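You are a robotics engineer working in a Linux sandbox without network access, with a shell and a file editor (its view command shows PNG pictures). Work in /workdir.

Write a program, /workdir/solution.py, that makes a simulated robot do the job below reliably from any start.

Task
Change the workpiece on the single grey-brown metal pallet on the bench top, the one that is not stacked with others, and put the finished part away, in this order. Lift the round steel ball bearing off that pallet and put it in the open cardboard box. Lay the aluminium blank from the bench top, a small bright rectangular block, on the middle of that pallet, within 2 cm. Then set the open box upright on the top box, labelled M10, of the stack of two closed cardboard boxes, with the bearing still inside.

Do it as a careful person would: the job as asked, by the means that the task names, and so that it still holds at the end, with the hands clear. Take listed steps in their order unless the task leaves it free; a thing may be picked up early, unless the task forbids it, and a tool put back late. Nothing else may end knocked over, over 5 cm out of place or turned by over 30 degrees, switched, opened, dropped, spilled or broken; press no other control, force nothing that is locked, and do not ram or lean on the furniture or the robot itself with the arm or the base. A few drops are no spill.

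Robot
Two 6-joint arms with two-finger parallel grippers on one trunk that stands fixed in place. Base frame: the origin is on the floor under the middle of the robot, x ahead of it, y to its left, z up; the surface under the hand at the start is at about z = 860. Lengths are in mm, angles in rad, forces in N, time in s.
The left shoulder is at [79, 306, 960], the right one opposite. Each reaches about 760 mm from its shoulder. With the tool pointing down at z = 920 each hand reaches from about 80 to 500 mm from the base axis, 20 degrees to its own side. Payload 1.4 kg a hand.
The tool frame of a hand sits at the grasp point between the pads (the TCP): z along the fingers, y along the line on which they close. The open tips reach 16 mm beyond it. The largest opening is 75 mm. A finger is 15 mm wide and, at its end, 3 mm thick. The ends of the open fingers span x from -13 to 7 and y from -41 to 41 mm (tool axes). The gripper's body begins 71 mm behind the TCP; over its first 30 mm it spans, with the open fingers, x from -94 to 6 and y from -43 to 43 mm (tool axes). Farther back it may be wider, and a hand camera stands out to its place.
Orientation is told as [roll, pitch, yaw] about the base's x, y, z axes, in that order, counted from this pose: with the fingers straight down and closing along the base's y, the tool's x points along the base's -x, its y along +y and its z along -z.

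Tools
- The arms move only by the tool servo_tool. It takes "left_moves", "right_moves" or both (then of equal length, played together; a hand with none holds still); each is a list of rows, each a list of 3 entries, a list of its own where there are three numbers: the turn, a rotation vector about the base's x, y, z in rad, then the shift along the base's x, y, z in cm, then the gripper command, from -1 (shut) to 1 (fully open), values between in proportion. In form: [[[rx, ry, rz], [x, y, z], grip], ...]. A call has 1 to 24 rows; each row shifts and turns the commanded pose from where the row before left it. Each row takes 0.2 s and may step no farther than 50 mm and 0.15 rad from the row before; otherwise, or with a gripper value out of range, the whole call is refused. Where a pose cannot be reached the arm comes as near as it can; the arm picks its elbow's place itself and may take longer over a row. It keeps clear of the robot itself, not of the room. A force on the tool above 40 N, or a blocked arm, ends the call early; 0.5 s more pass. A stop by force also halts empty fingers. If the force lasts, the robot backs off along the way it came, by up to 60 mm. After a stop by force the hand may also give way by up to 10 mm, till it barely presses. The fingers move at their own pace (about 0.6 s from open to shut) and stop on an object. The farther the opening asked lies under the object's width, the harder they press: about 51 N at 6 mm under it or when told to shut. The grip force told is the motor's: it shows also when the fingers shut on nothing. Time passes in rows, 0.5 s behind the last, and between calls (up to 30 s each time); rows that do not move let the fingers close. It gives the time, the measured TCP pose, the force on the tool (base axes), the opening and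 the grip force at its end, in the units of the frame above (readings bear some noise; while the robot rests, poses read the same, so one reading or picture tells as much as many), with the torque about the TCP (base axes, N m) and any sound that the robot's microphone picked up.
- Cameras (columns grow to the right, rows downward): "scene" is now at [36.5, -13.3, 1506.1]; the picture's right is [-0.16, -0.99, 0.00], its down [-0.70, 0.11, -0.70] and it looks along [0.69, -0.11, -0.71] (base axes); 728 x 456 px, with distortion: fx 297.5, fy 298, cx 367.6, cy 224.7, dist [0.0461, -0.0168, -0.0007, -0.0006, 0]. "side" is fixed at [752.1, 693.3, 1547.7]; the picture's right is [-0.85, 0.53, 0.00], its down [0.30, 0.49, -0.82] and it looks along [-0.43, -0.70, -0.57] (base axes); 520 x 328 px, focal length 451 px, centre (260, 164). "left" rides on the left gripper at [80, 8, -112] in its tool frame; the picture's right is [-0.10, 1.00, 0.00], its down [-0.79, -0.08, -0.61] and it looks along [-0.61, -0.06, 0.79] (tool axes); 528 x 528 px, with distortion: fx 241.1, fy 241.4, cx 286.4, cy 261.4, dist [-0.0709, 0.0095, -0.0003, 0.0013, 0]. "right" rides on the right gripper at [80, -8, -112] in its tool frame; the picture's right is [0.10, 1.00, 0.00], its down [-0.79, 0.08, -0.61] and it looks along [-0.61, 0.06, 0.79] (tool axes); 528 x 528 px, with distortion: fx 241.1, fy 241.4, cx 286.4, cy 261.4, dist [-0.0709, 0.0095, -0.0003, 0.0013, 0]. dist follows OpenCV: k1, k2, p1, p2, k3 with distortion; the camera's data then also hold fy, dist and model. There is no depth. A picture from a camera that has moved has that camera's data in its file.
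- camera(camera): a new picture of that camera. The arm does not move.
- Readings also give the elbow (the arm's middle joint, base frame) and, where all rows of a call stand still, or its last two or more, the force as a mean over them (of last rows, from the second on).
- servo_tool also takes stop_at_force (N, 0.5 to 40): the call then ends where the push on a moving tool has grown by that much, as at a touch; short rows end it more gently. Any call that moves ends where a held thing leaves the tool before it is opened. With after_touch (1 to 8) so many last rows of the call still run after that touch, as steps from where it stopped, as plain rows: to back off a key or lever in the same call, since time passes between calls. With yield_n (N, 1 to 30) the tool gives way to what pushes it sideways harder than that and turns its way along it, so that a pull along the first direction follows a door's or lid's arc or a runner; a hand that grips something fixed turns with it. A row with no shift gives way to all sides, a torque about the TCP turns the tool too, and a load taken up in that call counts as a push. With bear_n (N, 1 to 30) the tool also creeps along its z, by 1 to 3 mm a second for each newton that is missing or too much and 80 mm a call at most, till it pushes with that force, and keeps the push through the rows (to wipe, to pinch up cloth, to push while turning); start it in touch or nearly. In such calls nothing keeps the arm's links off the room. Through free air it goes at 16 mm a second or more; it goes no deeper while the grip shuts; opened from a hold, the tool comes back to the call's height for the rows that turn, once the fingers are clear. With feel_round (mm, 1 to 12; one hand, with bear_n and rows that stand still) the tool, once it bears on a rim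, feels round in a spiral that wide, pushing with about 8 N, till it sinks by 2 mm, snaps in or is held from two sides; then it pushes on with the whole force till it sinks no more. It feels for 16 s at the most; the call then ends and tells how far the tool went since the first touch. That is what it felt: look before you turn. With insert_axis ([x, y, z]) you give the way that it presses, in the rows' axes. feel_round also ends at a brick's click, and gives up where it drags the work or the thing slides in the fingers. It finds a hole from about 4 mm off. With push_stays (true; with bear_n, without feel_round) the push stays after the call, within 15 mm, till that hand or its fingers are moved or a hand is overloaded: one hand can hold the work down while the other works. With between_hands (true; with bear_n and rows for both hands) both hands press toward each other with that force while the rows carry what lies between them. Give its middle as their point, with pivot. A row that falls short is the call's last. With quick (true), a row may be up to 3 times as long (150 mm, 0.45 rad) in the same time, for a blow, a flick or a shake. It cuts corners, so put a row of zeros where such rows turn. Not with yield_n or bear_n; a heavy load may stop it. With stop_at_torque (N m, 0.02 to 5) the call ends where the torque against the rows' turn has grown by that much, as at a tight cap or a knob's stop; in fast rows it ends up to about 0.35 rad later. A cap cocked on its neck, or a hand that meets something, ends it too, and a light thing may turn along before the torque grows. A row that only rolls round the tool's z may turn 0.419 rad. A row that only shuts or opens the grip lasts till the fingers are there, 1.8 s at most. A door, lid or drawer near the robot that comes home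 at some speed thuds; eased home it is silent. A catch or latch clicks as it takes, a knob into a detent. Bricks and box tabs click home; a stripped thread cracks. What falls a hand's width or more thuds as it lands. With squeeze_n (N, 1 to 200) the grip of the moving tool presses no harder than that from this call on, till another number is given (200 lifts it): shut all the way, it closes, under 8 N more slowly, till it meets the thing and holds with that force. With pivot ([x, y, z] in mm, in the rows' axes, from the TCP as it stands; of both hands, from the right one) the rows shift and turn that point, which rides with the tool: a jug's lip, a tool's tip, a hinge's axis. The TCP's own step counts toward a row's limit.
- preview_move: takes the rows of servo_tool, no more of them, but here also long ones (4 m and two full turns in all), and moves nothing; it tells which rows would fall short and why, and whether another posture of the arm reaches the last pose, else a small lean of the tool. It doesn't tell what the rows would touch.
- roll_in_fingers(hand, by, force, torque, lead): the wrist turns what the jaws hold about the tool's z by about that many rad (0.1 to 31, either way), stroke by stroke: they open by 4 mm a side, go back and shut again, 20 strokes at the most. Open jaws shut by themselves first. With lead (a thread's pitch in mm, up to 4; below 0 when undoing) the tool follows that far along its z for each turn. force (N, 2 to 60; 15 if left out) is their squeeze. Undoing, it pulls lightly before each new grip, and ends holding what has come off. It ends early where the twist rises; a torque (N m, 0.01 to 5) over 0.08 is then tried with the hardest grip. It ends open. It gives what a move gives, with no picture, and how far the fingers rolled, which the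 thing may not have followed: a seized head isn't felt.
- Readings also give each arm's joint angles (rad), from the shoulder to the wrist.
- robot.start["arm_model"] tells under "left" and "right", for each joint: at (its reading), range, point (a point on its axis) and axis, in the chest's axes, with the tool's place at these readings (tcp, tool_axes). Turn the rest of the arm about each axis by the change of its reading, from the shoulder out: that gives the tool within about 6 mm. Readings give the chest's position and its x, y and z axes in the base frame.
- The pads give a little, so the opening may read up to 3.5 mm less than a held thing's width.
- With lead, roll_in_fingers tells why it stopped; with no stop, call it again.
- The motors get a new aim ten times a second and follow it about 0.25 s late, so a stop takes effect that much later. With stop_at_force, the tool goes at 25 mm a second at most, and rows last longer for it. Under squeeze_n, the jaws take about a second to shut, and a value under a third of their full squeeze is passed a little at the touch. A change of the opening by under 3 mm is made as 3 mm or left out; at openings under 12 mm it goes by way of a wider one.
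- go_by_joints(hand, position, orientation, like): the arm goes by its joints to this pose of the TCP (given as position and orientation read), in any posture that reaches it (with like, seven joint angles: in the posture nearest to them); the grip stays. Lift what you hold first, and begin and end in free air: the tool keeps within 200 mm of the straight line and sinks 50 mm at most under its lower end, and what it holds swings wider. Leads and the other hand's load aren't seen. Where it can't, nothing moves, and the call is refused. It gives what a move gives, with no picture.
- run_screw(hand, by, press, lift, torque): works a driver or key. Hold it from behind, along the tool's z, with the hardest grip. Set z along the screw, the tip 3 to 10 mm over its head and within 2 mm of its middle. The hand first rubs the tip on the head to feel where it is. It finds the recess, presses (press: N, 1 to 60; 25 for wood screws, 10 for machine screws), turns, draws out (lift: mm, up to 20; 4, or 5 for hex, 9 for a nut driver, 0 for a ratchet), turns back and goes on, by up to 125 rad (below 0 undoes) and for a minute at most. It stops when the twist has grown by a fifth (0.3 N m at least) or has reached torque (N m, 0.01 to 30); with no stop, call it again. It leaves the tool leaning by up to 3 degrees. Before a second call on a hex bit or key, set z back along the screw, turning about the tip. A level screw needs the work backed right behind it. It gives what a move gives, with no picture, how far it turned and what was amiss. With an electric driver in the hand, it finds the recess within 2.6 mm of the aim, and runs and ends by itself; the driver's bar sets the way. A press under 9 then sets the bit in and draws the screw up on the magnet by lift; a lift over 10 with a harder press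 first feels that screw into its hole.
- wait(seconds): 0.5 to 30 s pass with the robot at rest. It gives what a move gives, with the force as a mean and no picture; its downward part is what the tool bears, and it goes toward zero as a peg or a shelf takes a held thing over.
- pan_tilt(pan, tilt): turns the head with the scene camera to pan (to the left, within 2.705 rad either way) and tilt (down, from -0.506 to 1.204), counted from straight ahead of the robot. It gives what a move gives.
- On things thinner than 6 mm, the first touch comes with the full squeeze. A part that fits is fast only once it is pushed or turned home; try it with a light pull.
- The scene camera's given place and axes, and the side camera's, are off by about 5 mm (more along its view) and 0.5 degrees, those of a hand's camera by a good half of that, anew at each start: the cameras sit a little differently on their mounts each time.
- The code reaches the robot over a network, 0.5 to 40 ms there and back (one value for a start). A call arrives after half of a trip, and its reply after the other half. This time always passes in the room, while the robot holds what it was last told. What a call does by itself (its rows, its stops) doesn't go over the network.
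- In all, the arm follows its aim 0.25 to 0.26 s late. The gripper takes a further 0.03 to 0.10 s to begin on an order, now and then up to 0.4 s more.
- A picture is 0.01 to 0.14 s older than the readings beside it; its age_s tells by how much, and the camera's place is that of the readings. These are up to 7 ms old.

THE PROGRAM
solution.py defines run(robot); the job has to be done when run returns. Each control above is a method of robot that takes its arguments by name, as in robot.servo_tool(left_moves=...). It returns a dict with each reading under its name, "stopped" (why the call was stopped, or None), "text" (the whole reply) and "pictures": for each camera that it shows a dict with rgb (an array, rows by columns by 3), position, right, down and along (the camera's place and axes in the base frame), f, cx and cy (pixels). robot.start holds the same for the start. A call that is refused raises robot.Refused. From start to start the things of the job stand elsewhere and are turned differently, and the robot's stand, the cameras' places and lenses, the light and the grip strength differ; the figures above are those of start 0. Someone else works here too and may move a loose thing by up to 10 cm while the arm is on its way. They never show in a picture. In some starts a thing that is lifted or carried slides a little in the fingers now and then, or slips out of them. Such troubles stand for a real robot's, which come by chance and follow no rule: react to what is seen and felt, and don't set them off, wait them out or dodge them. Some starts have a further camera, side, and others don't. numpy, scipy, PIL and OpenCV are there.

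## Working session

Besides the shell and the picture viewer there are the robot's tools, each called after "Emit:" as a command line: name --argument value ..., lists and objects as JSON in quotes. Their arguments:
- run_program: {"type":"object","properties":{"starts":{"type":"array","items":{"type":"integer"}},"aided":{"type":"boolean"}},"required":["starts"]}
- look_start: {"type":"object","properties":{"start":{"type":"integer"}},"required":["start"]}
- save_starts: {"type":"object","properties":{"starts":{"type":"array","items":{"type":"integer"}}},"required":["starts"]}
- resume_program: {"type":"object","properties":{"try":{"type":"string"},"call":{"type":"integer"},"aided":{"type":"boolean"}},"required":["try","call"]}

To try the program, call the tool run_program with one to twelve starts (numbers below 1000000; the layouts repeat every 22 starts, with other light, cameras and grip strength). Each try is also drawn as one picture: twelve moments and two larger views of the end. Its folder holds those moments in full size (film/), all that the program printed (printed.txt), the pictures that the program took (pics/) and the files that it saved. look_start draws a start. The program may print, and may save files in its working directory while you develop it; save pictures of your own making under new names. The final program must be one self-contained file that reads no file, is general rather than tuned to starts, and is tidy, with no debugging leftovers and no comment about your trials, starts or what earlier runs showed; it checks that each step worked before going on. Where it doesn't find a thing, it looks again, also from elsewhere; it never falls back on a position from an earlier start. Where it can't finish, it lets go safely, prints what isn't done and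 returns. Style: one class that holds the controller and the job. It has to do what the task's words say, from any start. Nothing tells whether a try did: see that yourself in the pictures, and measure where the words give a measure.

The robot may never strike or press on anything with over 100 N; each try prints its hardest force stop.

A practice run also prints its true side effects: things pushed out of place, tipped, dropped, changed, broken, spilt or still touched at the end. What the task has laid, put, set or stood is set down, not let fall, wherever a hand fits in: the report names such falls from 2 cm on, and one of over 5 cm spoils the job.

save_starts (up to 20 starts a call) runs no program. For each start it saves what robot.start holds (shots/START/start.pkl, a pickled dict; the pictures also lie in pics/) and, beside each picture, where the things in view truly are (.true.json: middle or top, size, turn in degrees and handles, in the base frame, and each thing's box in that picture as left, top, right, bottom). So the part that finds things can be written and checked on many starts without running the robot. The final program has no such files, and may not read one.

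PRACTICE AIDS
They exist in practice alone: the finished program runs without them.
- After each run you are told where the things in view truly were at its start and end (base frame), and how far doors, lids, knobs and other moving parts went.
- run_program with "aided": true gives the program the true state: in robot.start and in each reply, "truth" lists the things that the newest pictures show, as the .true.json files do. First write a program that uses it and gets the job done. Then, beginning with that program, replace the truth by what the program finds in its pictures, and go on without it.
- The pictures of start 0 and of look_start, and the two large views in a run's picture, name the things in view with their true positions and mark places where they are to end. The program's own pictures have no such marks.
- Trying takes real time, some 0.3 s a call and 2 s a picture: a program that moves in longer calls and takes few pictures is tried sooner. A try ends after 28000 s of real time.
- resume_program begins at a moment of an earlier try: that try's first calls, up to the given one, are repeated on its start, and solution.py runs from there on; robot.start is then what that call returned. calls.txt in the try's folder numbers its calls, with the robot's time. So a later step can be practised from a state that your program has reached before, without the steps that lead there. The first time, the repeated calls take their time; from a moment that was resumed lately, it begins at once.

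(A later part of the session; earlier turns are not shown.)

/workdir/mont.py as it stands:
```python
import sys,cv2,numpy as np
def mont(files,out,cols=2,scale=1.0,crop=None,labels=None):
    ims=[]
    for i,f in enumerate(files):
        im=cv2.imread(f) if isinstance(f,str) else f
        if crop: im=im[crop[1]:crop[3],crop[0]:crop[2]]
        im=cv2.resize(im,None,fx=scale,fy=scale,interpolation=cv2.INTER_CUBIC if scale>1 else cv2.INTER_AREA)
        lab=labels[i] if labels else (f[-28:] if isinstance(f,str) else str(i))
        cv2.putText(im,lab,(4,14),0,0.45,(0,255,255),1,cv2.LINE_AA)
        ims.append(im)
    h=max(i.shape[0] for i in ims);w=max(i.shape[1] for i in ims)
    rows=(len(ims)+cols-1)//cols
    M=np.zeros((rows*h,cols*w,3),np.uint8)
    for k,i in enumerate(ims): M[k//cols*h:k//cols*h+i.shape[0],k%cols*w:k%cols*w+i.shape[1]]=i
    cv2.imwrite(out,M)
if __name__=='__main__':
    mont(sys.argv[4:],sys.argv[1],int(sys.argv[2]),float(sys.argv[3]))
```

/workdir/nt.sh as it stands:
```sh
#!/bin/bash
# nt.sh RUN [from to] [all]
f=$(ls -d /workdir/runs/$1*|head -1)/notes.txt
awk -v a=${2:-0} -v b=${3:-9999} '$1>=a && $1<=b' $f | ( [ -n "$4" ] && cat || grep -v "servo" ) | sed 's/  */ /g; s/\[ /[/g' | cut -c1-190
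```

```bash
cd /workdir/dev && cat p5_job.py; cat dev_tail.py; cat rp.py
```

```text
    # ------------------------------------------------------------------ handling things

    def watch(self, hand, name):
        """Look at a thing with a hand's camera; it and the loose things beside it have to be where they were."""
        before = self.things[name]
        seen = self.look(hand, name)
        loose = [other for other in ("box", "blank") if self.support_of(other) == "bench" and other not in self.fallen]
        for other in [name] + loose:
            if other not in seen and self.in_plain_view(self.view, other):
                self.gauged.discard(hand)
                raise RuntimeError(f"the {hand} hand doesn't see the {other} where it was")
        change = difference(before, self.things[name])
        turned = tilt_of(self.things[name]) if name == "bearing" else np.linalg.norm(change[3:])
        if np.linalg.norm(change[:3]) > 22 or turned > 12 * DEG:
            raise RuntimeError(f"the {name} isn't where it was")

    def approach(self, hand, name, stages):
        """Go through tool poses that are meant for a thing as it is known now, and look again at each."""
        stages = np.linalg.inv(self.things[name]) @ np.array(stages)
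        self.travel(hand, self.things[name] @ stages[0])
        self.watch(hand, name)
        for number, stage in enumerate(stages):
            self.way_out[hand] = list(self.things[name] @ stages[:number][::-1])
            for _ in range(3):
                if near(self.true_pose(hand), self.things[name] @ stage, 3.5, 2 * DEG):
                    break
                self.reach(hand, self.things[name] @ stage)
                self.watch(hand, name)

    def grasp(self, hand, name, width):
        """Shut the fingers on a thing and note how it sits in them."""
        self.set_opening(hand, 0.0)
        if not max(width - 5, 0.8) < self.width(hand) < width + 4:
            self.set_opening(hand, width + 25)
            raise RuntimeError(f"the fingers didn't shut on the {name}")
        contents = self.contents() if name == "box" else {}
        self.things = self.without(self.things, *contents)
        self.held[hand] = SimpleNamespace(
            name=name, width=self.width(hand), contents=contents, home=self.things[name],
            grip=np.linalg.inv(self.true_pose(hand)) @ self.things[name])

    def holds(self, hand):
        return self.width(hand) > 0.35 * self.held[hand].width

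    def check_hold(self, hand, *wanted):
        """See that the hand still holds its thing, and how; the head helps with the box."""
        name = self.held[hand].name
        seen = self.look(hand)
        if name == "box":
            seen |= self.look("scene", *wanted)
        if not self.holds(hand) or (name == "box" and name not in seen):
            raise RuntimeError(f"the {name} isn't in the hand as it was")

    def release(self, hand):
        """Open the fingers; what they held is taken to rest on what is under it."""
        held, self.held[hand] = self.held[hand], None
        self.set_opening(hand, {"box": WALL_OPENING, "bearing": held.width + 13}.get(held.name, FULL_OPENING))
        frame = levelled(self.things[held.name])
        for support, foot in self.resting_heights(held.name).items():
            self.suppose(held.name, raised(frame, foot - frame[2, 3]), 5.0, 3 * DEG)
            if self.support_of(held.name) == support:
                break
        for name, place in held.contents.items():
            self.suppose(name, self.things[held.name] @ place, 5.0, 3 * DEG)

    def set_down(self, hand, frame, foot):
        """Bring the held thing to this pose, lower it till it rests at the height foot, let go and withdraw."""
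        held = self.held[hand]
        target = frame @ np.linalg.inv(held.grip)
        lowest = np.r_[outward(frame, BODIES[held.name]), outward(target, [TIP])][:, 2].min()
        target = raised(target, foot - lowest)
        self.reach(hand, raised(target, 18.0))
        self.move(hand, [raised(target, 6.0)], SLOW)
        if not self.lower_till_rest(hand, target[2, 3], target[2, 3] - 14):
            raise RuntimeError(f"the {held.name} finds no rest where it should")
        self.release(hand)
        self.fallen.pop(held.name, None)
        if held.name == "box":
            self.way_out[hand] = [backed_off(target, 25.0, 12.0), backed_off(target, 55.0, 45.0)]
        self.withdraw(hand)

    def pick(self, name, plan):
        """Take the bearing or the blank with the right hand and lift it clear."""
        if plan.ease <= 0:
            raise RuntimeError(f"the {name} cannot be reached")
        self.set_opening("right", plan.opening)
        self.approach("right", name, line(plan.above, plan.at, 3))
        self.grasp("right", name, plan.width)
        self.way_out["right"] = self.plan_lift("right", self.way_out["right"])
        self.withdraw("right")
        self.check_hold("right")

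    def topple(self, name, plan):
        """Push a tipped part over; it has to be found anew then."""
        if plan.ease <= 0:
            del self.things[name]
            raise RuntimeError(f"the tipped {name} cannot be reached")
        above, behind, beyond, clear = plan.way
        self.set_opening("right", 0.0)
        self.travel("right", above)
        self.look("right")
        del self.things[name]
        self.fallen[name] = beyond
        self.way_out["right"] = [above]
        self.reach("right", behind)
        self.way_out["right"] = [clear]
        self.move("right", [beyond], SLOW)

    def lay(self, onto, planner):
        """Lay what the right hand holds on the bench, on the pallet or in the box, and see that it is there."""
        held, mark = self.held["right"], "box" if onto == "box" else "pallet"
        for _ in range(3):
            grip = held.grip
            plan = planner("right", self.things, grip)
            if plan.ease <= 0:
                raise RuntimeError(f"the {onto} cannot be reached with the {held.name}")
            spot = np.linalg.inv(self.things[mark]) @ plan.at @ grip
            self.approach("right", mark, [plan.above])
            if near(grip, held.grip, 4.0, 6 * DEG):
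                break
        self.way_out["right"] = [self.true_pose("right")]
        self.set_down("right", self.things[mark] @ spot, self.resting_heights(held.name)[onto])
        self.check_rest("right", held.name, onto)

    def transfer(self, name, plan, onto, planner):
        """Take a part by this plan and lay it as the planner tells; a tipped one is only pushed flat for now."""
        if self.tipped(name):
            self.topple(name, plan)
        else:
            self.pick(name, plan)
            self.lay(onto, planner)

    def check_rest(self, hand, name, support):
        """See that a thing rests on its support; where it isn't seen, it has to be found anew."""
        if name not in self.look(hand, name):
            self.things = self.without(self.things, name)
        if self.support_of(name) != support:
            raise RuntimeError(f"the {name} isn't seen to rest on the {support}")

    def carry_box(self, hand, onto, goal):
        """Carry the held box to the goal, which is given in the frame of what it is to stand on, and set it down."""
        for leg in range(5):
            self.check_hold(hand, *{onto} & set(self.things))
            frame = self.things.get(onto, np.eye(4)) @ goal
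            if leg and near(self.things["box"], raised(frame, 25.0), 15.0, 5 * DEG):
                return self.set_down(hand, frame, frame[2, 3])
            way = self.carry_way(hand, self.things, np.linalg.inv(self.held[hand].grip), frame)
            if not way:
                break
            if way[1][2, 3] > way[0][2, 3] + 60:
                way.pop()
            self.move(hand, way, STEADY)
            self.settle(hand, way[-1], 5.0)
        raise RuntimeError("there is no free way for the box")

    def move_box(self, plan, onto):
        """Take the open box by a wall and set it down upright, on the bench or on the top box."""
        if plan.ease <= 0:
            raise RuntimeError(f"the box cannot be taken to the {onto}")
        hand, contents = plan.hand, self.contents()
        goal = np.linalg.inv(self.things.get(onto, np.eye(4))) @ plan.goal
        at = self.things["box"] @ plan.grip
        self.set_opening(hand, WALL_OPENING)
        self.approach(hand, "box", [backed_off(at, 62.0, 35.0), at])
        self.grasp(hand, "box", WALL)
        self.way_out[hand] = []
        lifted = raised(self.true_pose(hand), 20.0)
        self.move(hand, [lifted], SLOW)
        self.settle(hand, lifted, 6.0)
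        self.carry_box(hand, onto, goal)
        self.check_rest(hand, "box", onto)
        if contents:
            self.things = self.without(self.things, *set(contents) - self.look(hand, *contents))

    def put_back(self, hand):
        """Set the held thing down where it was taken from."""
        held = self.held[hand]
        self.withdraw(hand)
        if held.name == "box":
            return self.carry_box(hand, "bench", held.home)
        self.way_out[hand] = [backed_off(held.home @ np.linalg.inv(held.grip), 70.0, 15.0)]
        self.travel(hand, self.way_out[hand][0])
        self.set_down(hand, held.home, held.home[2, 3])

    def free_hand(self, hand):
        """Put back what the hand still holds, or else let it down where it is, and get clear."""
        if self.held[hand] and self.holds(hand):
            try:
                self.put_back(hand)
            except RuntimeError as setback:
                print("Setback:", setback)
        held = self.held[hand]
        if held:
            if self.holds(hand):
                self.lower_till_rest(hand, BENCH, BENCH)
            held.contents = {}
            self.release(hand)
            back, lean = combinations((25.0, 0.0, 45.0), (0, 10 * DEG))
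            ways = backed_off(self.true_pose(hand), 50.0, back, lean)
            number, _ = self.easiest(hand, ways[:, None], lean, self.width(hand), self.things)
            self.way_out[hand] = [ways[number or 0]]
            if held.name != "box":
                self.fallen[held.name] = self.things.pop(held.name)
        self.withdraw(hand)

    # ------------------------------------------------------------------ the job

    def open_steps(self):
        """The steps that aren't done, in their order."""
        placed = self.support_of("blank") == "pallet" and "blank" not in self.fallen and np.linalg.norm(
            (self.things["blank"] - self.things["pallet"])[:2, 3]) < 11
        done = {BEARING_STEP: self.support_of("bearing") == "box", BLANK_STEP: placed,
                BOX_STEP: self.support_of("box") == "top box"}
        return [step for step in done if not done[step]]

    def make_room(self, steps):
        """Where the open box stands badly for these steps, move it, or first the blank that is in its way."""
        ease = self.ease_of(self.things, steps)
        if ease > max(0.75 - 0.25 * self.shifts, 0):
            return False
        shift = self.plan_shift(self.things, steps, ease + 0.1)
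        ease = shift.worth if shift else ease
        if ease < 0.7 and BEARING_STEP in steps and self.support_of("blank") == "bench":
            aside = self.plan_take("blank", self.things, self.plan_aside("right", self.things))
            rest = [step for step in steps if step != BLANK_STEP]
            if aside.ease > 0.3 and self.plan_shift(self.without(self.things, "blank"), rest, ease + 0.15):
                self.transfer("blank", aside, "bench", self.plan_aside)
                return True
        if shift:
            self.move_box(shift, "bench")
            self.shifts += 1
        return bool(shift)

    def work(self):
        """Look over the bench and do the next step; True when there is no more to be done."""
        found = any(self.survey() for _ in range(3))
        steps = self.open_steps()
        if not found or not steps:
            return True
        for hand in [hand for hand in SIDES if hand not in self.gauged]:
            self.gauge(hand)
            self.park(hand)
        if self.make_room(steps):
            return False
        if steps[0] != BEARING_STEP and "bearing" in self.fallen and not self.tipped("bearing"):
            # It fell into the box; where the hand fits in, it is taken up and set down properly.
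            del self.fallen["bearing"]
            if self.plan_bearing(self.things).ease > 0.1:
                steps.insert(0, BEARING_STEP)
        if steps[0] == BEARING_STEP:
            self.transfer("bearing", self.plan_bearing(self.things), "box", self.plan_into_box)
        elif steps[0] == BLANK_STEP:
            self.transfer("blank", self.plan_blank(self.things), "pallet", self.plan_onto_pallet)
        else:
            self.move_box(self.plan_stacking(self.things), "top box")
        return False

    def run(self):
        for hand in SIDES:
            tool = self.read_pose(hand)
            self.way_out[hand] = [raised(tool, max(BENCH + 140 - tool[2, 3], 0)), PARKS[hand]]
        for left in reversed(range(ROUNDS)):
            try:
                for hand in SIDES:
                    self.free_hand(hand)
                    self.park(hand)
                if not left or self.work():
                    break
            except (RuntimeError, self.robot.Refused) as setback:
                print("Setback:", setback)
        steps = self.open_steps()
        print("Not done: " + ", ".join(steps) if steps else "The job is done.")


def run(robot):
    PalletChange(robot).run()


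# ---- development only
import pickle, time, copy, traceback
Setback = RuntimeError
np.set_printoptions(precision=1, suppress=True, linewidth=200)
NAMES = {'packing box': 'box', 'pallet': 'pallet', 'ball bearing': 'bearing', 'aluminium blank': 'blank'}


def truth_of(rep):
    out = {}
    for t in rep.get('truth') or []:
        n = NAMES.get(t['name']) or (t['name'] == 'stud box' and ('top box' if t['centre'][2] > 930 else 'lower box'))
        if n and not (n == 'pallet' and (t['centre'][1] < -480 or t['centre'][0] > 700)):
            out[n] = t
    return out


class Logged:
    def __init__(s, robot):
        s.r = robot; s.start = robot.start; s.Refused = robot.Refused; s.log = []; s.truth = {}

    def __getattr__(s, name):
        def call(**k):
            rep = getattr(s.r, name)(**k)
            s.log.append((name, k, {a: b for a, b in rep.items() if a != 'pictures'}))
            if name == 'camera':
                s.last_pic = rep; s.truth = truth_of(rep)
            return rep
        return call


class Dev(PalletChange):
    def __init__(s, robot):
        super().__init__(robot); s.notes = open('notes.txt', 'w'); s.snaps = []

    def note(s, *a):
        print('%3d %5.1f' % (len(s.robot.log), s.readings['clock']), *a, file=s.notes, flush=True)

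    def state(s):
        return copy.deepcopy({k: getattr(s, k) for k in ('things', 'held', 'opening', 'errors', 'covariance', 'way_out', 'gauged', 'shifts', 'fallen')} | {'readings': {k: v for k, v in s.readings.items() if k != 'pictures'}})

    def fit(s, view, names):
        f = super().fit(view, names)
        s.fits.append(' '.join('%s %.2f/%d' % (n[:3], f.share[n], f.length[n]) for n in f.share if f.length[n]) if f else 'none')
        return f
    fits = []

    def look(s, camera, *wanted):
        st = s.state(); s.fits = []; t = time.process_time()
        seen = super().look(camera, *wanted); miss = [n for n in wanted if n not in seen]
        s.snaps.append(dict(call=len(s.robot.log), camera=camera, wanted=wanted, before=st, after=s.state(), rep=s.robot.last_pic))
        err = ''
        for n, tr in s.robot.truth.items():
            if n in s.things:
                e = outward(s.things[n], [(-9 * (n == 'pallet'), 0, SIZES[n][2] / 2)])[0] - tr['centre']
                if (n in wanted and len(wanted) < 3) or np.abs(e).max() > 16 or any(h and h.name == n for h in s.held.values()):
                    err += ' %s%s' % (n[:3], e.round().astype(int)) + (' tilt %.0f/%.0f' % (tilt_of(s.things[n]) / DEG, tr['tilt']) if tr.get('tilt', 0) > 1.5 or tilt_of(s.things[n]) > 1.5 * DEG else '')
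        s.note('look', camera, wanted, 'MISS %s' % miss if miss else '', '|', ' ; '.join(s.fits[-4:] if len(s.fits) < 7 else ['%d fits' % len(s.fits), s.fits[-1]]), '|', err, '%.1fs' % (time.process_time() - t))
        return seen

    def servo(s, hand, steps):
        a = s.true_pose(hand)
        try:
            super().servo(hand, steps)
        finally:
            b = s.true_pose(hand)
            s.note('   servo', hand[0], len(steps), 'ask', np.sum(steps, 0)[:3], 'got', difference(a, b)[:3], 'at', b[:3, 3], 'tilt %.0f' % (tilt_of(b) / DEG), 'F', np.array(s.readings[hand + '_ft_force']), 'w', s.width(hand), s.readings['stopped'] or '')


def _settle(s, hand, target, tolerance=2.0):
    try:
        PalletChange.settle(s, hand, target, tolerance)
    finally:
        m = difference(s.true_pose(hand), target); off = max(np.linalg.norm(m[:3]), 90 * np.linalg.norm(m[3:]))
        if off > 7: s.note('OFF %.0f' % off, m[:3], 'margin %.2f' % s.joint_margin(hand, target))


Dev.settle = _settle


def traced(name):
    def method(s, *a, **k):
        s.note(name.upper(), *[x for x in a if isinstance(x, (str, int, float))])
        try:
            return getattr(PalletChange, name)(s, *a, **k)
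        except Setback as e:
            if not hasattr(e, 'told'):
                e.told = True; s.note('SETBACK', e)
            raise
    return method


for _n in 'pick topple lay move_box set_down grasp release put_back gauge work'.split():
    setattr(Dev, _n, traced(_n))


def run(robot):
    r = Logged(robot); J = Dev(r)
    try:
        J.run()
    except KeyError as e:
        if 'study' not in str(e): traceback.print_exc()
    except Exception:
        traceback.print_exc(); J.note(traceback.format_exc())
    finally:
        pickle.dump(dict(log=r.log, snaps=J.snaps), open('log.pkl', 'wb'))
import sys,glob,pickle,time,copy
exec(compile(open('/workdir/dev/final.py').read(),'final.py','exec'))
Setback=RuntimeError
sys.path.insert(0,'/workdir'); from lib0 import truth,start
from mont import mont
np.set_printoptions(precision=2,suppress=True,linewidth=170)
class Fake:
    def __init__(s,st): s.start=st; s.rep=st
    def camera(s,camera): return s.rep
def load(run_):
    d=sorted(glob.glob('/workdir/runs/%s*'%run_))[0]; return pickle.load(open(d+'/log.pkl','rb'))
def at(D,call,when='after'):
    sn=[s for s in D['snaps'] if s['call']==call][0]; st=copy.deepcopy(sn[when])
    rob=Fake(st['readings']); rob.rep=sn['rep']; J=PalletChange(rob)
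    for k,v in st.items(): setattr(J,k,v)
    if 'head mount' in J.errors: J.errors={k.replace('head','scene'):v for k,v in J.errors.items()}
    return J,sn
def overlay(J,v,names=None):
    im=v.rgb[...,::-1].copy(); eye=J.camera_pose(v); fr=dict(J.things); names=list(names or J.things)
    if v.camera in SIDES: fr['fingers']=J.true_pose(v.camera); names=['fingers']+names
    if names:
      S,o=J.visible_edges(v,eye,fr,names)
      if len(S):
        m=J.match_edges(v,eye,S,3); tol=0.6+0.3*np.linalg.norm(m.pull,axis=1)
        for u,d,c,t in zip(J.project(v,eye,S[:,0]),m.miss,m.clarity,tol): cv2.circle(im,tuple((u*8).astype(int)),9,(0,255,0) if abs(d)<1.3*t and c>0 else (0,0,255),-1,cv2.LINE_AA,3)
    cs,_=cv2.findContours(v.covered.astype(np.uint8),cv2.RETR_LIST,cv2.CHAIN_APPROX_NONE); cv2.drawContours(im,cs,-1,(255,200,0),1)
    return im
if __name__=='__main__':
    ims=[];labs=[]
    for a in sys.argv[3:]:
        r,cs=a.split(':'); D=load(r)
        for c in cs.split(','):
            J,sn=at(D,int(c)); ims.append(overlay(J,J.take_view(sn['camera']))); labs.append(r+':'+c)
    mont(ims,'/workdir/v/a.png',int(sys.argv[1]),float(sys.argv[2]),labels=labs)
```

```bash
cd /workdir/dev && /workdir/nt.sh 018_start1027 15 80 all | cut -c1-230; python rp.py 2 1 018_start1027:26,49
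```

```text
 15 47.8 look right () | fin 0.97/428 top 0.78/127 box 0.80/638 pal 0.83/400 bla 0.74/176 low 0.80/112 bea 0.93/131 | 1.8s
 16 54.6 servo r 22 ask [-123. -288. -15.9] got [-123.3 -274.6 -9.3] at [211.6 -488.2 1084.6] tilt 21 F [-0.7 2.4 -2.7] w 75.0 
 16 54.6 MOVE_BOX bench
 17 76.9 servo l 1 ask [0. 0. 0.] got [-0.8 0.8 -0.8] at [212.3 485.6 1084.3] tilt 21 F [-0.6 0. 0.6] w 44.0 
 19 85.1 servo l 33 ask [403.7 -480. -101.5] got [410.4 -486.2 -92. ] at [622.7 -0.6 992.3] tilt 68 F [5.4 -1.2 2.1] w 44.0 
 20 85.1 look left ('box',) | fin 0.90/436 box 0.86/1375 pal 0.83/308 bla 0.87/358 bea 0.52/113 ; fin 0.90/436 box 0.86/1374 pal 0.85/308 bla 0.86/358 | 1.7s
 21 87.5 servo l 1 ask [-5.9 -7.8 4.2] got [-5.9 -7.4 -0.3] at [620.2 -3.9 983.4] tilt 68 F [-12.9 3.1 -2.5] w 44.0 
 22 88.2 servo l 1 ask [-0. -0.6 4.3] got [-1.1 -1.5 5.1] at [619.1 -5.4 988.4] tilt 68 F [-7.1 2.8 -1.7] w 44.0 
 23 88.2 look left ('box',) | fin 0.90/437 box 0.83/1346 pal 0.85/348 bla 0.85/372 bea 0.51/114 ; fin 0.90/437 box 0.82/1347 pal 0.85/348 bla 0.84/372 | 0.3s
 24 90.3 servo l 6 ask [13.4 -30.4 -63.6] got [11.4 -30.2 -62. ] at [630.3 -36.5 927.1] tilt 68 F [-4.5 2.1 0.7] w 44.0 
 25 91.0 servo l 1 ask [2.2 -0.5 -1.5] got [3.1 -0.7 -0.1] at [633.3 -37.1 927. ] tilt 68 F [-4.7 2.6 0.9] w 44.0 
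 26 91.0 look left ('box',) MISS ['box'] | fin 0.99/62 pal 0.95/280 bla 0.84/384 bea 0.60/138 | 1.3s
 26 91.0 SETBACK the left hand doesn't see the box where it was
 27 94.1 servo l 6 ask [-13.7 31.6 61.6] got [-10.7 27.6 47.5] at [622.4 -8.9 973.8] tilt 68 F [11.7 -4.6 -0.1] w 44.0 
 28 95.1 servo l 2 ask [-3.1 4.3 13.9] got [-5.1 5.7 9.3] at [617.3 -3.2 983.2] tilt 67 F [-7.9 1.4 -2.8] w 44.0 
 30 103.1 servo l 33 ask [-398.8 485.3 98.8] got [-403.5 495. 112.1] at [213.9 491.9 1095.3] tilt 21 F [2.2 1.8 3.1] w 44.0 
 30 103.1 WORK
 32 104.3 look scene ('top box', 'box', 'pallet', 'blank', 'bearing') | top 0.73/376 box 0.78/632 pal 0.77/241 bla 0.89/110 low 0.89/220 bea 0.78/75 | 0.2s
 32 104.3 GAUGE left
 33 109.6 servo l 22 ask [109.6 -286.2 34.2] got [112.8 -289.2 36. ] at [326.1 201.9 1130.6] tilt 35 F [-0.9 0.3 0.7] w 44.0 
 34 109.6 look left () | fin 0.91/443 top 0.91/535 box 0.81/540 pal 0.83/238 bla 0.88/136 low 0.96/381 bea 0.31/71 ; fin 0.91/443 top 0.91/535 box 0.81/540 pal 0.83/238 bla 0.88/136 low 0.96
 35 117.9 servo l 22 ask [-107.6 286.6 -57.9] got [-113.6 286.8 -57.5] at [209.5 487.5 1081.3] tilt 20 F [2.3 0.4 3.7] w 44.0 
 35 117.9 MOVE_BOX bench
 36 137.4 servo l 1 ask [0. 0. 0.] got [-0.4 0.1 -0.8] at [209.1 487.7 1080.5] tilt 20 F [1.4 -0.5 1.2] w 44.0 
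 38 145.4 servo l 33 ask [404.1 -483.5 -95.4] got [415. -487.7 -88.3] at [624.1 -0. 992.3] tilt 68 F [-10.1 1.9 -0.1] w 44.0 
 39 146.2 servo l 1 ask [-3.1 -2.8 -4.7] got [-2.1 -4.3 -2.8] at [622.1 -4.3 989.5] tilt 68 F [4.2 -0.9 2.5] w 44.0 
 40 146.2 look left ('box',) | fin 0.92/441 box 0.85/1370 pal 0.84/292 bla 0.88/356 bea 0.54/112 ; fin 0.92/441 box 0.85/1362 pal 0.85/292 bla 0.88/356 | 2.0s
 41 148.9 servo l 1 ask [-4.6 -3.5 6.2] got [-3.4 -4.9 -0.2] at [621.3 -5.2 981.4] tilt 68 F [3.3 -0.6 1.2] w 44.0 
 42 149.7 servo l 1 ask [-1.2 1.3 6.4] got [-2. 1. -2.4] at [619.3 -4.2 979. ] tilt 67 F [-0.4 -0.3 0.2] w 44.0 
 43 150.5 servo l 1 ask [0.8 0.3 8.7] got [-0.3 0.2 3.9] at [619. -4. 982.8] tilt 68 F [-5.9 1.9 -2.9] w 44.0 
 44 151.2 servo l 1 ask [1.1 0.1 4.9] got [0.3 0.1 5.7] at [619.3 -3.8 988.5] tilt 68 F [7.8 -1.7 -0.2] w 44.0 
 45 151.2 look left ('box',) | fin 0.93/443 box 0.86/1364 pal 0.86/346 bla 0.89/368 bea 0.51/114 ; fin 0.93/443 box 0.86/1365 pal 0.86/346 bla 0.89/368 | 0.3s
 46 153.3 servo l 6 ask [14. -31.5 -62. ] got [10.6 -29.4 -49.5] at [629.2 -34. 938.3] tilt 69 F [-2.4 1.4 -0.4] w 44.0 
 47 154.2 servo l 2 ask [3.6 -2.4 -12.3] got [5.4 -2.6 -6.9] at [634.6 -36.6 931.4] tilt 68 F [-4.4 2.3 0.5] w 44.0 
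 48 154.9 servo l 1 ask [-1.9 0.3 -5.4] got [-1.2 0.2 -6.6] at [633.4 -36.5 924.8] tilt 68 F [-4. 2. 0.5] w 44.0 
 49 154.9 look left ('box',) MISS ['box'] | fin 0.99/63 pal 0.90/282 bla 0.86/386 bea 0.56/138 | 1.4s
 49 154.9 SETBACK the left hand doesn't see the box where it was
 50 158.0 servo l 6 ask [-13.6 31.3 63.1] got [-14. 27.8 45.8] at [619.4 -7.7 970.6] tilt 67 F [2.4 -1.6 -0.7] w 44.0 
 51 158.9 servo l 2 ask [0.4 3.7 17.1] got [-1.3 4.2 14.6] at [618.1 -3.5 985.3] tilt 67 F [-5.5 1.7 -3.2] w 44.0 
 53 167.0 servo l 33 ask [-398.3 486.5 95.3] got [-402.9 496.3 109.7] at [215.2 492.7 1095. ] tilt 22 F [3.2 2.4 3.6] w 44.0 
 53 167.0 WORK
 55 168.0 look scene ('top box', 'box', 'pallet', 'blank', 'bearing') | top 0.72/376 box 0.80/632 pal 0.79/241 bla 0.89/110 low 0.88/220 bea 0.79/75 | 0.2s
 55 168.0 GAUGE left
 56 173.3 servo l 22 ask [107.1 -288.8 34.3] got [112.3 -290.4 36.2] at [327.5 202.3 1131.1] tilt 35 F [-0.9 1.2 1.3] w 44.0 
 57 173.3 look left () | fin 0.92/444 top 0.91/540 box 0.82/550 pal 0.83/240 bla 0.90/137 low 0.96/380 bea 0.33/71 ; fin 0.92/444 top 0.91/540 box 0.82/550 pal 0.83/240 bla 0.90/137 low 0.96
 58 181.7 servo l 22 ask [-108.6 286.5 -57.2] got [-114.8 285.8 -58.6] at [210.9 485.7 1079.6] tilt 20 F [-0.5 -1.1 0.7] w 44.0 
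 58 181.7 MOVE_BOX bench
 59 212.4 servo l 1 ask [0. 0. 0.] got [-0.3 -0.1 -0.9] at [210.6 485.6 1078.7] tilt 20 F [0.2 -0.9 0.7] w 44.0 
 61 220.5 servo l 33 ask [391.2 -457.2 -92. ] got [399. -462.8 -85. ] at [609.6 22.8 993.6] tilt 65 F [-2.2 1.1 1.6] w 44.0 
 62 221.4 servo l 1 ask [2.2 -2.5 -6. ] got [1.6 -2.3 -7.7] at [611.3 20.5 985.9] tilt 64 F [-13.9 4.2 -3.5] w 44.0 
 63 221.4 look left ('box',) | fin 0.93/442 box 0.85/1305 pal 0.81/294 bla 0.85/284 bea 0.49/102 ; fin 0.93/442 box 0.84/1304 pal 0.81/294 bla 0.84/284 | 1.7s
 64 223.8 servo l 1 ask [-1.7 -4.8 8.1] got [-1.1 -5.3 3.5] at [611.3 19.5 983. ] tilt 64 F [-9.2 2.7 -2.8] w 44.0 
 65 224.6 servo l 1 ask [-0.7 0.5 4.7] got [0.5 0.7 1. ] at [611.8 20.2 984. ] tilt 64 F [3.2 -0.2 -0.6] w 44.0 
 66 225.3 servo l 1 ask [-1.2 -0.2 3.8] got [-1.5 0.1 -1.7] at [610.4 20.3 982.3] tilt 64 F [-2.1 0.8 -1.5] w 44.0 
 67 226.0 servo l 1 ask [0.3 -0.3 5.4] got [0.3 -0.2 4.1] at [610.7 20.1 986.4] tilt 64 F [-6.8 1.4 -3.3] w 44.0 
 68 226.0 look left ('box',) | fin 0.93/442 box 0.87/1322 pal 0.89/314 bla 0.86/296 bea 0.45/103 ; fin 0.93/442 box 0.89/1322 pal 0.89/314 bla 0.87/296 | 0.3s
 69 228.0 servo l 6 ask [12.1 -31.4 -60.2] got [12.2 -31.8 -42.8] at [623. -12.5 943.2] tilt 65 F [-4.7 1.1 0. ] w 44.0 
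 70 228.9 servo l 2 ask [-0. -0. -17.1] got [2.3 -0.1 -14.9] at [625.3 -12.6 928.4] tilt 65 F [-8.7 3.5 0.8] w 44.0 
 71 229.6 servo l 1 ask [-2.2 0.1 -2.3] got [-2.8 -0.6 -3.2] at [622.6 -13.2 925.1] tilt 64 F [2.7 -0.4 1.2] w 44.0 
 72 229.6 look left ('box',) | fin 0.97/220 box 0.99/515 pal 0.77/300 bla 0.86/307 bea 0.58/88 | 0.8s
 72 229.6 GRASP left box 4.0
 73 231.5 servo l 1 ask [0. 0. 0.] got [0. -0. -0.4] at [622.7 -12.1 924.6] tilt 64 F [1.1 0.5 1.3] w 3.3 
 74 232.6 servo l 2 ask [0.3 -0.1 20. ] got [-3.9 0.1 5.7] at [618.8 -12. 930.3] tilt 63 F [-12.3 6.1 -2.5] w 3.3 
 75 233.5 servo l 2 ask [4.1 -0.2 14.1] got [2.4 -0. 11.8] at [621.2 -12. 942.1] tilt 63 F [2.3 -0.3 -1.1] w 3.3 
 76 233.5 look left () | fin 0.98/71 box 1.00/426 ; fin 0.98/71 box 1.00/426 ; fin 0.98/71 box 1.00/426 pal 0.85/304 bla 0.89/320 bea 0.39/109 ; fin 0.98/71 box 1.00/426 pal 0.85/304 bla 0.9
 77 233.5 look scene () | box 0.78/313 ; box 0.79/315 ; top 0.87/102 box 0.78/313 pal 0.78/241 bla 0.84/110 low 0.86/111 bea 0.78/75 | 0.2s
 78 239.4 servo l 12 ask [-181.5 70.1 44.2] got [-175.5 68.6 40.8] at [445.9 57.2 983. ] tilt 64 F [6.9 -0.2 0.2] w 3.3 
 79 239.4 look left () | fin 0.90/75 box 1.00/425 ; fin 0.90/75 box 1.00/425 ; fin 0.90/75 box 1.00/425 | 1.1s
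 80 239.4 look scene () | box 0.79/477 ; box 0.80/476 ; top 0.95/42 box 0.79/477 pal 0.79/241 bla 0.81/110 low 0.98/40 bea 0.78/75 | 0.2s
```

View /workdir/v/a.png

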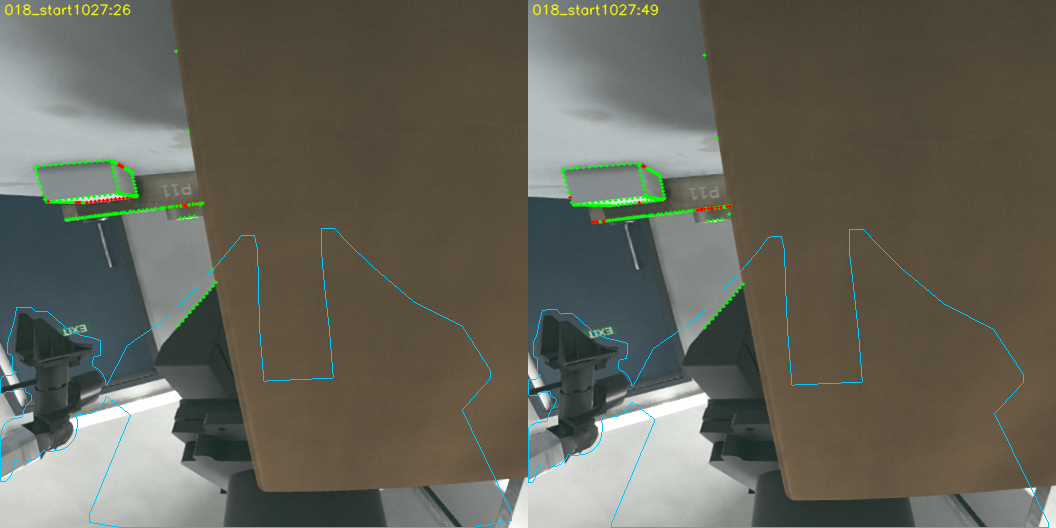

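```bash
cd /workdir/dev && sed -n 1,45p p3_plan.py; sed -n 176,232p p3_plan.py; grep -n "HAND_CAMERA" p*.py; cat ed.py
```

```text
    # ------------------------------------------------------------------ planning

    def joint_margin(self, hand, tools):
        """How far the joints stay from their limits and the arm from full stretch."""
        joints = self.joints_for(hand, tools) - self.errors[hand + " joints"]
        return np.minimum((joints - JOINT_LOW) * JOINT_WEIGHT, JOINT_HIGH - joints).min(-1)

    def clearance(self, hand, tools, opening, things, floor=None):
        """The least distance of hand and arm from the things; the fingers may come down on floor."""
        points = outward(tools, hand_points(opening))
        if floor is not None:
            points[..., 2] = np.maximum(points[..., 2], floor + 18)
        middles, radii = self.arm_balls(hand, tools)
        points = np.concatenate([points, middles], -2)
        nearest = points[..., 2] - BENCH
        for name, frame in things.items():
            nearest = np.minimum(nearest, distance_to(name, frame, points))
        return (nearest - np.r_[np.zeros(points.shape[-2] - len(radii)), radii]).min(-1)

    def load_room(self, hand, tools, things):
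        """The least distance of the held thing from the things."""
        points = outward(tools @ self.held[hand].grip, BODIES[self.held[hand].name])
        return np.min([distance_to(name, frame, points).min(-1) for name, frame in things.items()], 0)

    def easiest(self, hand, options, cost, opening, things, floor=None):
        """Of options, each a run of tool poses, the best one's number and its ease (1 is ample, 0 none)."""
        ease = np.minimum(self.joint_margin(hand, options).min(1) / 0.18, 1)
        order = np.argsort(cost - ease)
        order = order[ease[order] > 0]
        best, best_ease, best_worth = None, -1.0, -np.inf
        for first in range(0, min(len(order), 240), 16):
            batch = order[first:first + 16]
            if ease[batch[0]] - cost[batch[0]] <= best_worth:
                break
            room = self.clearance(hand, options[batch], opening, things, floor).min(1)
            for number, value in zip(batch, np.minimum(ease[batch], (room - 3) / 14)):
                if value > 0 and value - cost[number] > best_worth:
                    best, best_ease, best_worth = number, value, value - cost[number]
        return best, best_ease

    @staticmethod
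    def without(things, *names):
        return {name: frame for name, frame in things.items() if name not in names}

        return self.plan_take("blank", things, self.plan_onto_pallet("right", things))

    @staticmethod
    def wall_grips(offsets, depths):
        """Tool poses in the box's frame that pinch a wall, leaning along it, and how awkward each is."""
        length, width, height = SIZES["box"]
        tilts = np.arange(16, 69, 4) * DEG
        quarter, side, offset, depth, tilt = combinations(np.arange(4), (-1, 1), offsets, depths, tilts)
        across = np.where(quarter % 2, length, width) / 2 - WALL / 2
        along = np.where(quarter % 2, width, length) / 2
        place = np.einsum("nij,jn->ni", turn(2, quarter * np.pi / 2), [offset * along, side * across, height - depth])
        cost = (0.12 * (quarter % 2) + 0.6 * np.abs(offset) + 0.015 * (GRIP_DEPTH - depth)
                + 0.4 * np.maximum(tilt - 36 * DEG, 0))
        return pose(place, tool_axes(quarter * np.pi / 2, tilt)), cost

    def plan_grips(self, hand, things, offsets=(0.0,), depths=(GRIP_DEPTH,)):
        """The wall grips with which a hand can take the box where it stands, the best first."""
        grips, cost = self.wall_grips(offsets, depths)
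        at = things["box"] @ grips
        picks = np.stack([backed_off(at, 62.0, 35.0), backed_off(at, 30.0, 15.0), raised(at, 20.0), at], 1)
        ease = np.minimum(self.joint_margin(hand, picks).min(1) / 0.18, 1)
        for k in np.flatnonzero(ease > 0):
            room = self.clearance(hand, picks[k], WALL_OPENING, self.without(things, "bearing")).min()
            ease[k] = min(ease[k], (room - 3) / 14)
        return [SimpleNamespace(hand=hand, grip=grips[k], ease=ease[k], cost=cost[k])
                for k in np.argsort(cost - ease) if ease[k] > 0]

    def plan_box(self, takes, things, goals, goal_cost):
        """By which of these ways to take the box it is best set at one of the goals."""
        best = SimpleNamespace(ease=-1.0, worth=-np.inf)
        for take in takes:
            if take.ease - take.cost > best.worth:
                goal, ease = self.plan_set(take.hand, things, goals, goal_cost, take.grip)
                ease = min(ease, take.ease)
                worth = -np.inf if goal is None else ease - take.cost - goal_cost[goal]
                if worth > best.worth and self.carry_way(take.hand, things, take.grip, goals[goal]):
                    best = SimpleNamespace(hand=take.hand, grip=take.grip, goal=goals[goal], ease=ease, worth=worth)
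        return best

    def plan_set(self, hand, things, goals, goal_cost, grip):
        """At which of the goals the box, held so, is set down and left most easily."""
        at = goals @ grip
        over = raised(at, CARRY_GAP if goals[0, 2, 3] > BENCH + 20 else 15.0)
        options = np.stack([backed_off(at, 50.0, 45.0), over, at], 1)
        return self.easiest(hand, options, goal_cost, WALL_OPENING, self.without(things, "box", "bearing"))

    @staticmethod
    def stack_goals(things):
        """Poses of the box on the top box; square on it is best."""
        angle = np.arange(0, 360, 7.5) * DEG
        goals = things["top box"] @ pose((0, 0, SIZES["top box"][2]), turn(2, angle))
        return goals, 0.25 * np.abs(np.sin(angle))

    def plan_stacking(self, things):
        return self.plan_box(self.plan_grips("left", things), things, *self.stack_goals(things))

    def free_places(self, things):
p1_head.py:26:HAND_CAMERA = np.array([80.0, 0.0, -112.0])
p3_plan.py:324:        tools = pose(spot - distance[:, None] * sight - axes @ HAND_CAMERA, axes)
def sub(f,a,b,n=1):
    s=open(f).read(); assert s.count(a)==n,(f,a,s.count(a)); open(f,'w').write(s.replace(a,b))
def cut(f,a,b,new):
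    s=open(f).read(); i=s.index(a); j=s.index(b,i) if b else len(s); open(f,'w').write(s[:i]+new+s[j:])
```

```bash
cd /workdir/dev && sed -n 1,200p p2_see.py
```

```text
class PalletChange:
    """The controller and the job.

    A step that doesn't go as planned raises RuntimeError.  The hands then put back what they hold,
    the bench is looked over anew, and the work goes on from what is seen.
    """

    def __init__(self, robot):
        self.robot = robot
        self.readings = dict(robot.start)
        self.random = np.random.default_rng(0)
        self.things = {}
        self.held = {hand: None for hand in SIDES}
        self.opening = {hand: FULL_OPENING for hand in SIDES}
        self.way_out = {hand: [] for hand in SIDES}
        self.gauged, self.fallen = set(), {}
        self.shifts = 0
        self.view = self.chart = None
        self.errors = {name: np.zeros(6) for name in SLOTS if name not in SIZES}
        self.covariance = np.eye(6 * len(SLOTS))
        for name in self.errors:
            self.forget(name, FIRST_SPREAD.get(name, FIRST_SPREAD[name.split()[1]]))

    # ------------------------------------------------------------------ what is known

    def forget(self, name, spread):
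        """Cut a slot of the state loose from the others and give it this uncertainty."""
        slot = SLOT[name]
        self.covariance[slot, :] = self.covariance[:, slot] = 0
        self.covariance[slot, slot] = np.diag(np.square(spread))

    def loosen(self, name, spread):
        self.covariance[SLOT[name], SLOT[name]] += np.diag(np.square(spread))

    def suppose(self, name, frame, shift=12.0, spin=6 * DEG):
        """Take a thing to rest at about this pose; level, unless it is clearly tipped."""
        if tilt_of(frame) > TIPPED:
            self.things[name] = frame
            self.forget(name, (shift, shift, 2.5, spin, spin, spin))
        else:
            self.things[name] = levelled(frame)
            self.forget(name, (shift, shift, 0.4, 0.1 * DEG, 0.1 * DEG, 0.1 * DEG if name == "bearing" else spin))

    def read_pose(self, hand):
        axes = Rotation.from_euler("xyz", self.readings[hand + "_orientation"]).as_matrix()
        return pose(self.readings[hand + "_position"], axes @ FINGERS_DOWN)

    def true_pose(self, hand, read=None, errors=None):
        """Where the tool really is when its pose reads so."""
        read = self.read_pose(hand) if read is None else read
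        errors = errors or self.errors
        joints = inverse(hand, read)
        bend = difference(forward(hand, joints)[3], forward(hand, joints + errors[hand + " joints"])[3])
        return nudged(read, bend + errors[hand + " drift"])

    def reading_for(self, hand, target):
        """What the tool's pose has to read for the tool to be at target."""
        read = target
        for _ in range(4):
            read = nudged(read, difference(self.true_pose(hand, read), target))
        return read

    def joints_for(self, hand, tools):
        """The angles at which the joints really stand when the tool is at these poses."""
        drift = self.errors[hand + " drift"]
        back = Rotation.from_rotvec(-drift[3:]).as_matrix()
        return inverse(hand, pose(tools[..., :3, 3] - drift[:3], back @ tools[..., :3, :3]))

    def sensitivity(self, frames_of, camera):
        """How the poses frames_of(errors) change with the errors of the head or of an arm."""
        frames = frames_of(self.errors)
        link = np.zeros((6 * len(frames), len(self.covariance)))
        for part in self.errors:
            if part.split()[0] == camera:
                for k, step in enumerate(1e-4 * np.eye(6)):
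                    changed = frames_of({**self.errors, part: self.errors[part] + step})
                    link[:, SLOT[part].start + k] = np.concatenate(list(map(difference, frames, changed))) / 1e-4
        return link

    def carry_along(self, hand):
        """A held thing goes with the hand and is about as uncertain as it."""
        held = self.held[hand]
        self.things[held.name] = self.true_pose(hand) @ held.grip
        link = np.eye(len(self.covariance))
        link[SLOT[held.name]] = self.sensitivity(lambda errors: [self.true_pose(hand, errors=errors) @ held.grip], hand)
        self.covariance = link @ self.covariance @ link.T
        self.slacken(hand, CREEP)

    def slacken(self, hand, spread):
        """Allow for the held thing to have moved between the pads by about this much, in tool axes."""
        held, tool = self.held[hand], self.true_pose(hand)
        slides = np.array([difference(tool @ held.grip, tool @ nudged(np.eye(4), step) @ held.grip)
                           for step in np.diag(spread)])
        self.covariance[SLOT[held.name], SLOT[held.name]] += slides.T @ slides

    # ------------------------------------------------------------------ pictures

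    def take_view(self, camera):
        picture = self.robot.camera(camera=camera)["pictures"][camera]
        light = np.log(cv2.GaussianBlur(picture["rgb"].astype(np.float32), (0, 0), 0.8) + 20)
        tones = np.dstack([light.mean(2), 1.5 * (light[..., 0] - light[..., 2])])
        axes = Rotation.from_matrix(np.array([picture["right"], picture["down"], picture["along"]]).T)
        view = SimpleNamespace(
            camera=camera, rgb=picture["rgb"], tones=tones,
            grain=float(np.median(np.linalg.norm(np.diff(tones, axis=1), axis=2))),
            given=pose(picture["position"], axes.as_matrix()),
            focal=np.array([picture["f"], picture.get("fy", picture["f"])]),
            centre=np.array([picture["cx"], picture["cy"]]),
            distortion=np.array(picture.get("dist", np.zeros(5)), float))
        view.covered = self.robot_mask(view)
        return view

    def camera_pose(self, view, errors=None):
        errors = errors or self.errors
        if view.camera not in SIDES:
            return view.given @ nudged(np.eye(4), errors["scene mount"])
        mount = np.linalg.inv(self.read_pose(view.camera)) @ view.given
        return self.true_pose(view.camera, errors=errors) @ mount @ nudged(np.eye(4), errors[view.camera + " mount"])

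    @staticmethod
    def project(view, eye, points):
        """Pixels of base-frame points for a camera at the pose eye."""
        local = (points - eye[:3, 3]) @ eye[:3, :3]
        depth = np.maximum(local[..., 2], 1e-3)
        x, y = local[..., 0] / depth, local[..., 1] / depth
        k1, k2, p1, p2, k3 = view.distortion
        r2 = np.minimum(x * x + y * y, 3.0)
        gain = 1 + r2 * (k1 + r2 * (k2 + r2 * k3))
        bent = np.stack([x * gain + 2 * p1 * x * y + p2 * (r2 + 2 * x * x),
                         y * gain + 2 * p2 * x * y + p1 * (r2 + 2 * y * y)], -1)
        return np.clip(bent * view.focal + view.centre, -5000, 5000)

    def robot_mask(self, view):
        """The pixels that the robot's own hands and arms cover."""
        mask = np.zeros(view.rgb.shape[:2], np.uint8)
        eye = self.camera_pose(view)
        for hand in SIDES:
            tool = self.true_pose(hand)
            for part in hand_sections(self.readings[hand + "_gripper_width"]):
                for front, back in zip(part, part[1:]):
                    corners = outward(tool, np.r_[front, back])
                    corners = corners[inward(eye, corners)[:, 2] > 15]
                    if len(corners) > 2:
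                        pixels = self.project(view, eye, corners).astype(np.int32)
                        cv2.fillConvexPoly(mask, cv2.convexHull(pixels), 1)
            if hand != view.camera:
                middles, radii = self.arm_balls(hand, tool)
                for pixel, local, radius in zip(self.project(view, eye, middles), inward(eye, middles), radii):
                    if local[2] > max(2 * radius, 0.5 * np.hypot(*local[:2])):
                        cv2.circle(mask, (int(pixel[0]), int(pixel[1])), int(view.focal[0] * radius / local[2]), 1, -1)
        return cv2.dilate(mask, np.ones((9, 9), np.uint8)) > 0

    def arm_balls(self, hand, tool):
        """Balls that enclose the arm, the wrist and the hand camera, at these tool poses."""
        elbow, _, wrist, _ = forward(hand, self.joints_for(hand, tool))
        upper_arm = arm_base(hand) + np.linspace(0, 1, 6)[:, None] * (elbow[..., None, :3, 3] - arm_base(hand))
        forearm = outward(elbow, [(x, 0, FOREARM[2] - 10) for x in np.linspace(0, FOREARM[0], 6)])
        linkage = np.concatenate([upper_arm, forearm, outward(wrist, [(0, 0, 0), (0, 0, 37), (65, 0, 15)])], -2)
        camera = outward(tool, [(x, 8 * SIDES[hand] * x / 84, -119) for x in (0, 15, 30, 45, 60, 84)])
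        radii = [40, 40, 40, 40, 45, 60] + [55, 42, 36, 34, 34, 48] + [34, 38, 48] + [8] * 5 + [17]
        return np.concatenate([linkage + self.errors[hand + " drift"][:3], camera], -2), np.array(radii, float)

    # ------------------------------------------------------------------ fitting models to a picture

    @staticmethod
    def hidden(points, eye, frames):
        """Which points lie behind a thing as seen from the camera."""
        behind = np.zeros(len(points), bool)
        for name, frame in frames.items():
            local = inward(frame, points)
            way = inward(frame, eye[None, :3, 3]) - local
            way[np.abs(way) < 1e-6] = 1e-6
            for middle, half in BLOCKS.get(name, ()):
                a, b = (middle - half + 0.3 - local) / way, (middle + half - 0.3 - local) / way
                behind |= np.maximum(np.minimum(a, b).max(1), 0) < np.minimum(np.maximum(a, b).min(1), 1)
        return behind

    def visible_edges(self, view, eye, frames, names):
        """The edge samples of these models that the camera can see, with their owners' numbers."""
        samples, owners = [], []
        for number, name in enumerate(names):
            rows = finger_edges(self.readings[view.camera + "_gripper_width"]) if name == "fingers" else EDGES[name]
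            rows = rows @ frames[name][:3, :3].T
            rows[:, 0] += frames[name][:3, 3]
            local = inward(eye, rows[:, 0])
            pixels = self.project(view, eye, rows[:, 0])
            shown = (local[:, 2] > 20) & (np.hypot(local[:, 0], local[:, 1]) < 1.6 * local[:, 2])
            shown &= np.all((pixels > 4) & (pixels < np.array(view.covered.shape[::-1]) - 5), 1)
            if name != "fingers":
                shown[shown] = ~view.covered[pixels[shown, 1].astype(int), pixels[shown, 0].astype(int)]
            shown[shown] = ~self.hidden(rows[shown, 0], eye, frames)
            samples.append(rows[shown])
            owners.append(np.full(shown.sum(), number))
        return np.concatenate(samples), np.concatenate(owners)

    def in_plain_view(self, view, name):
        """Whether a picture has to show long stretches of a thing's edges, if it is where it is thought to be."""
        eye = self.camera_pose(view)
```

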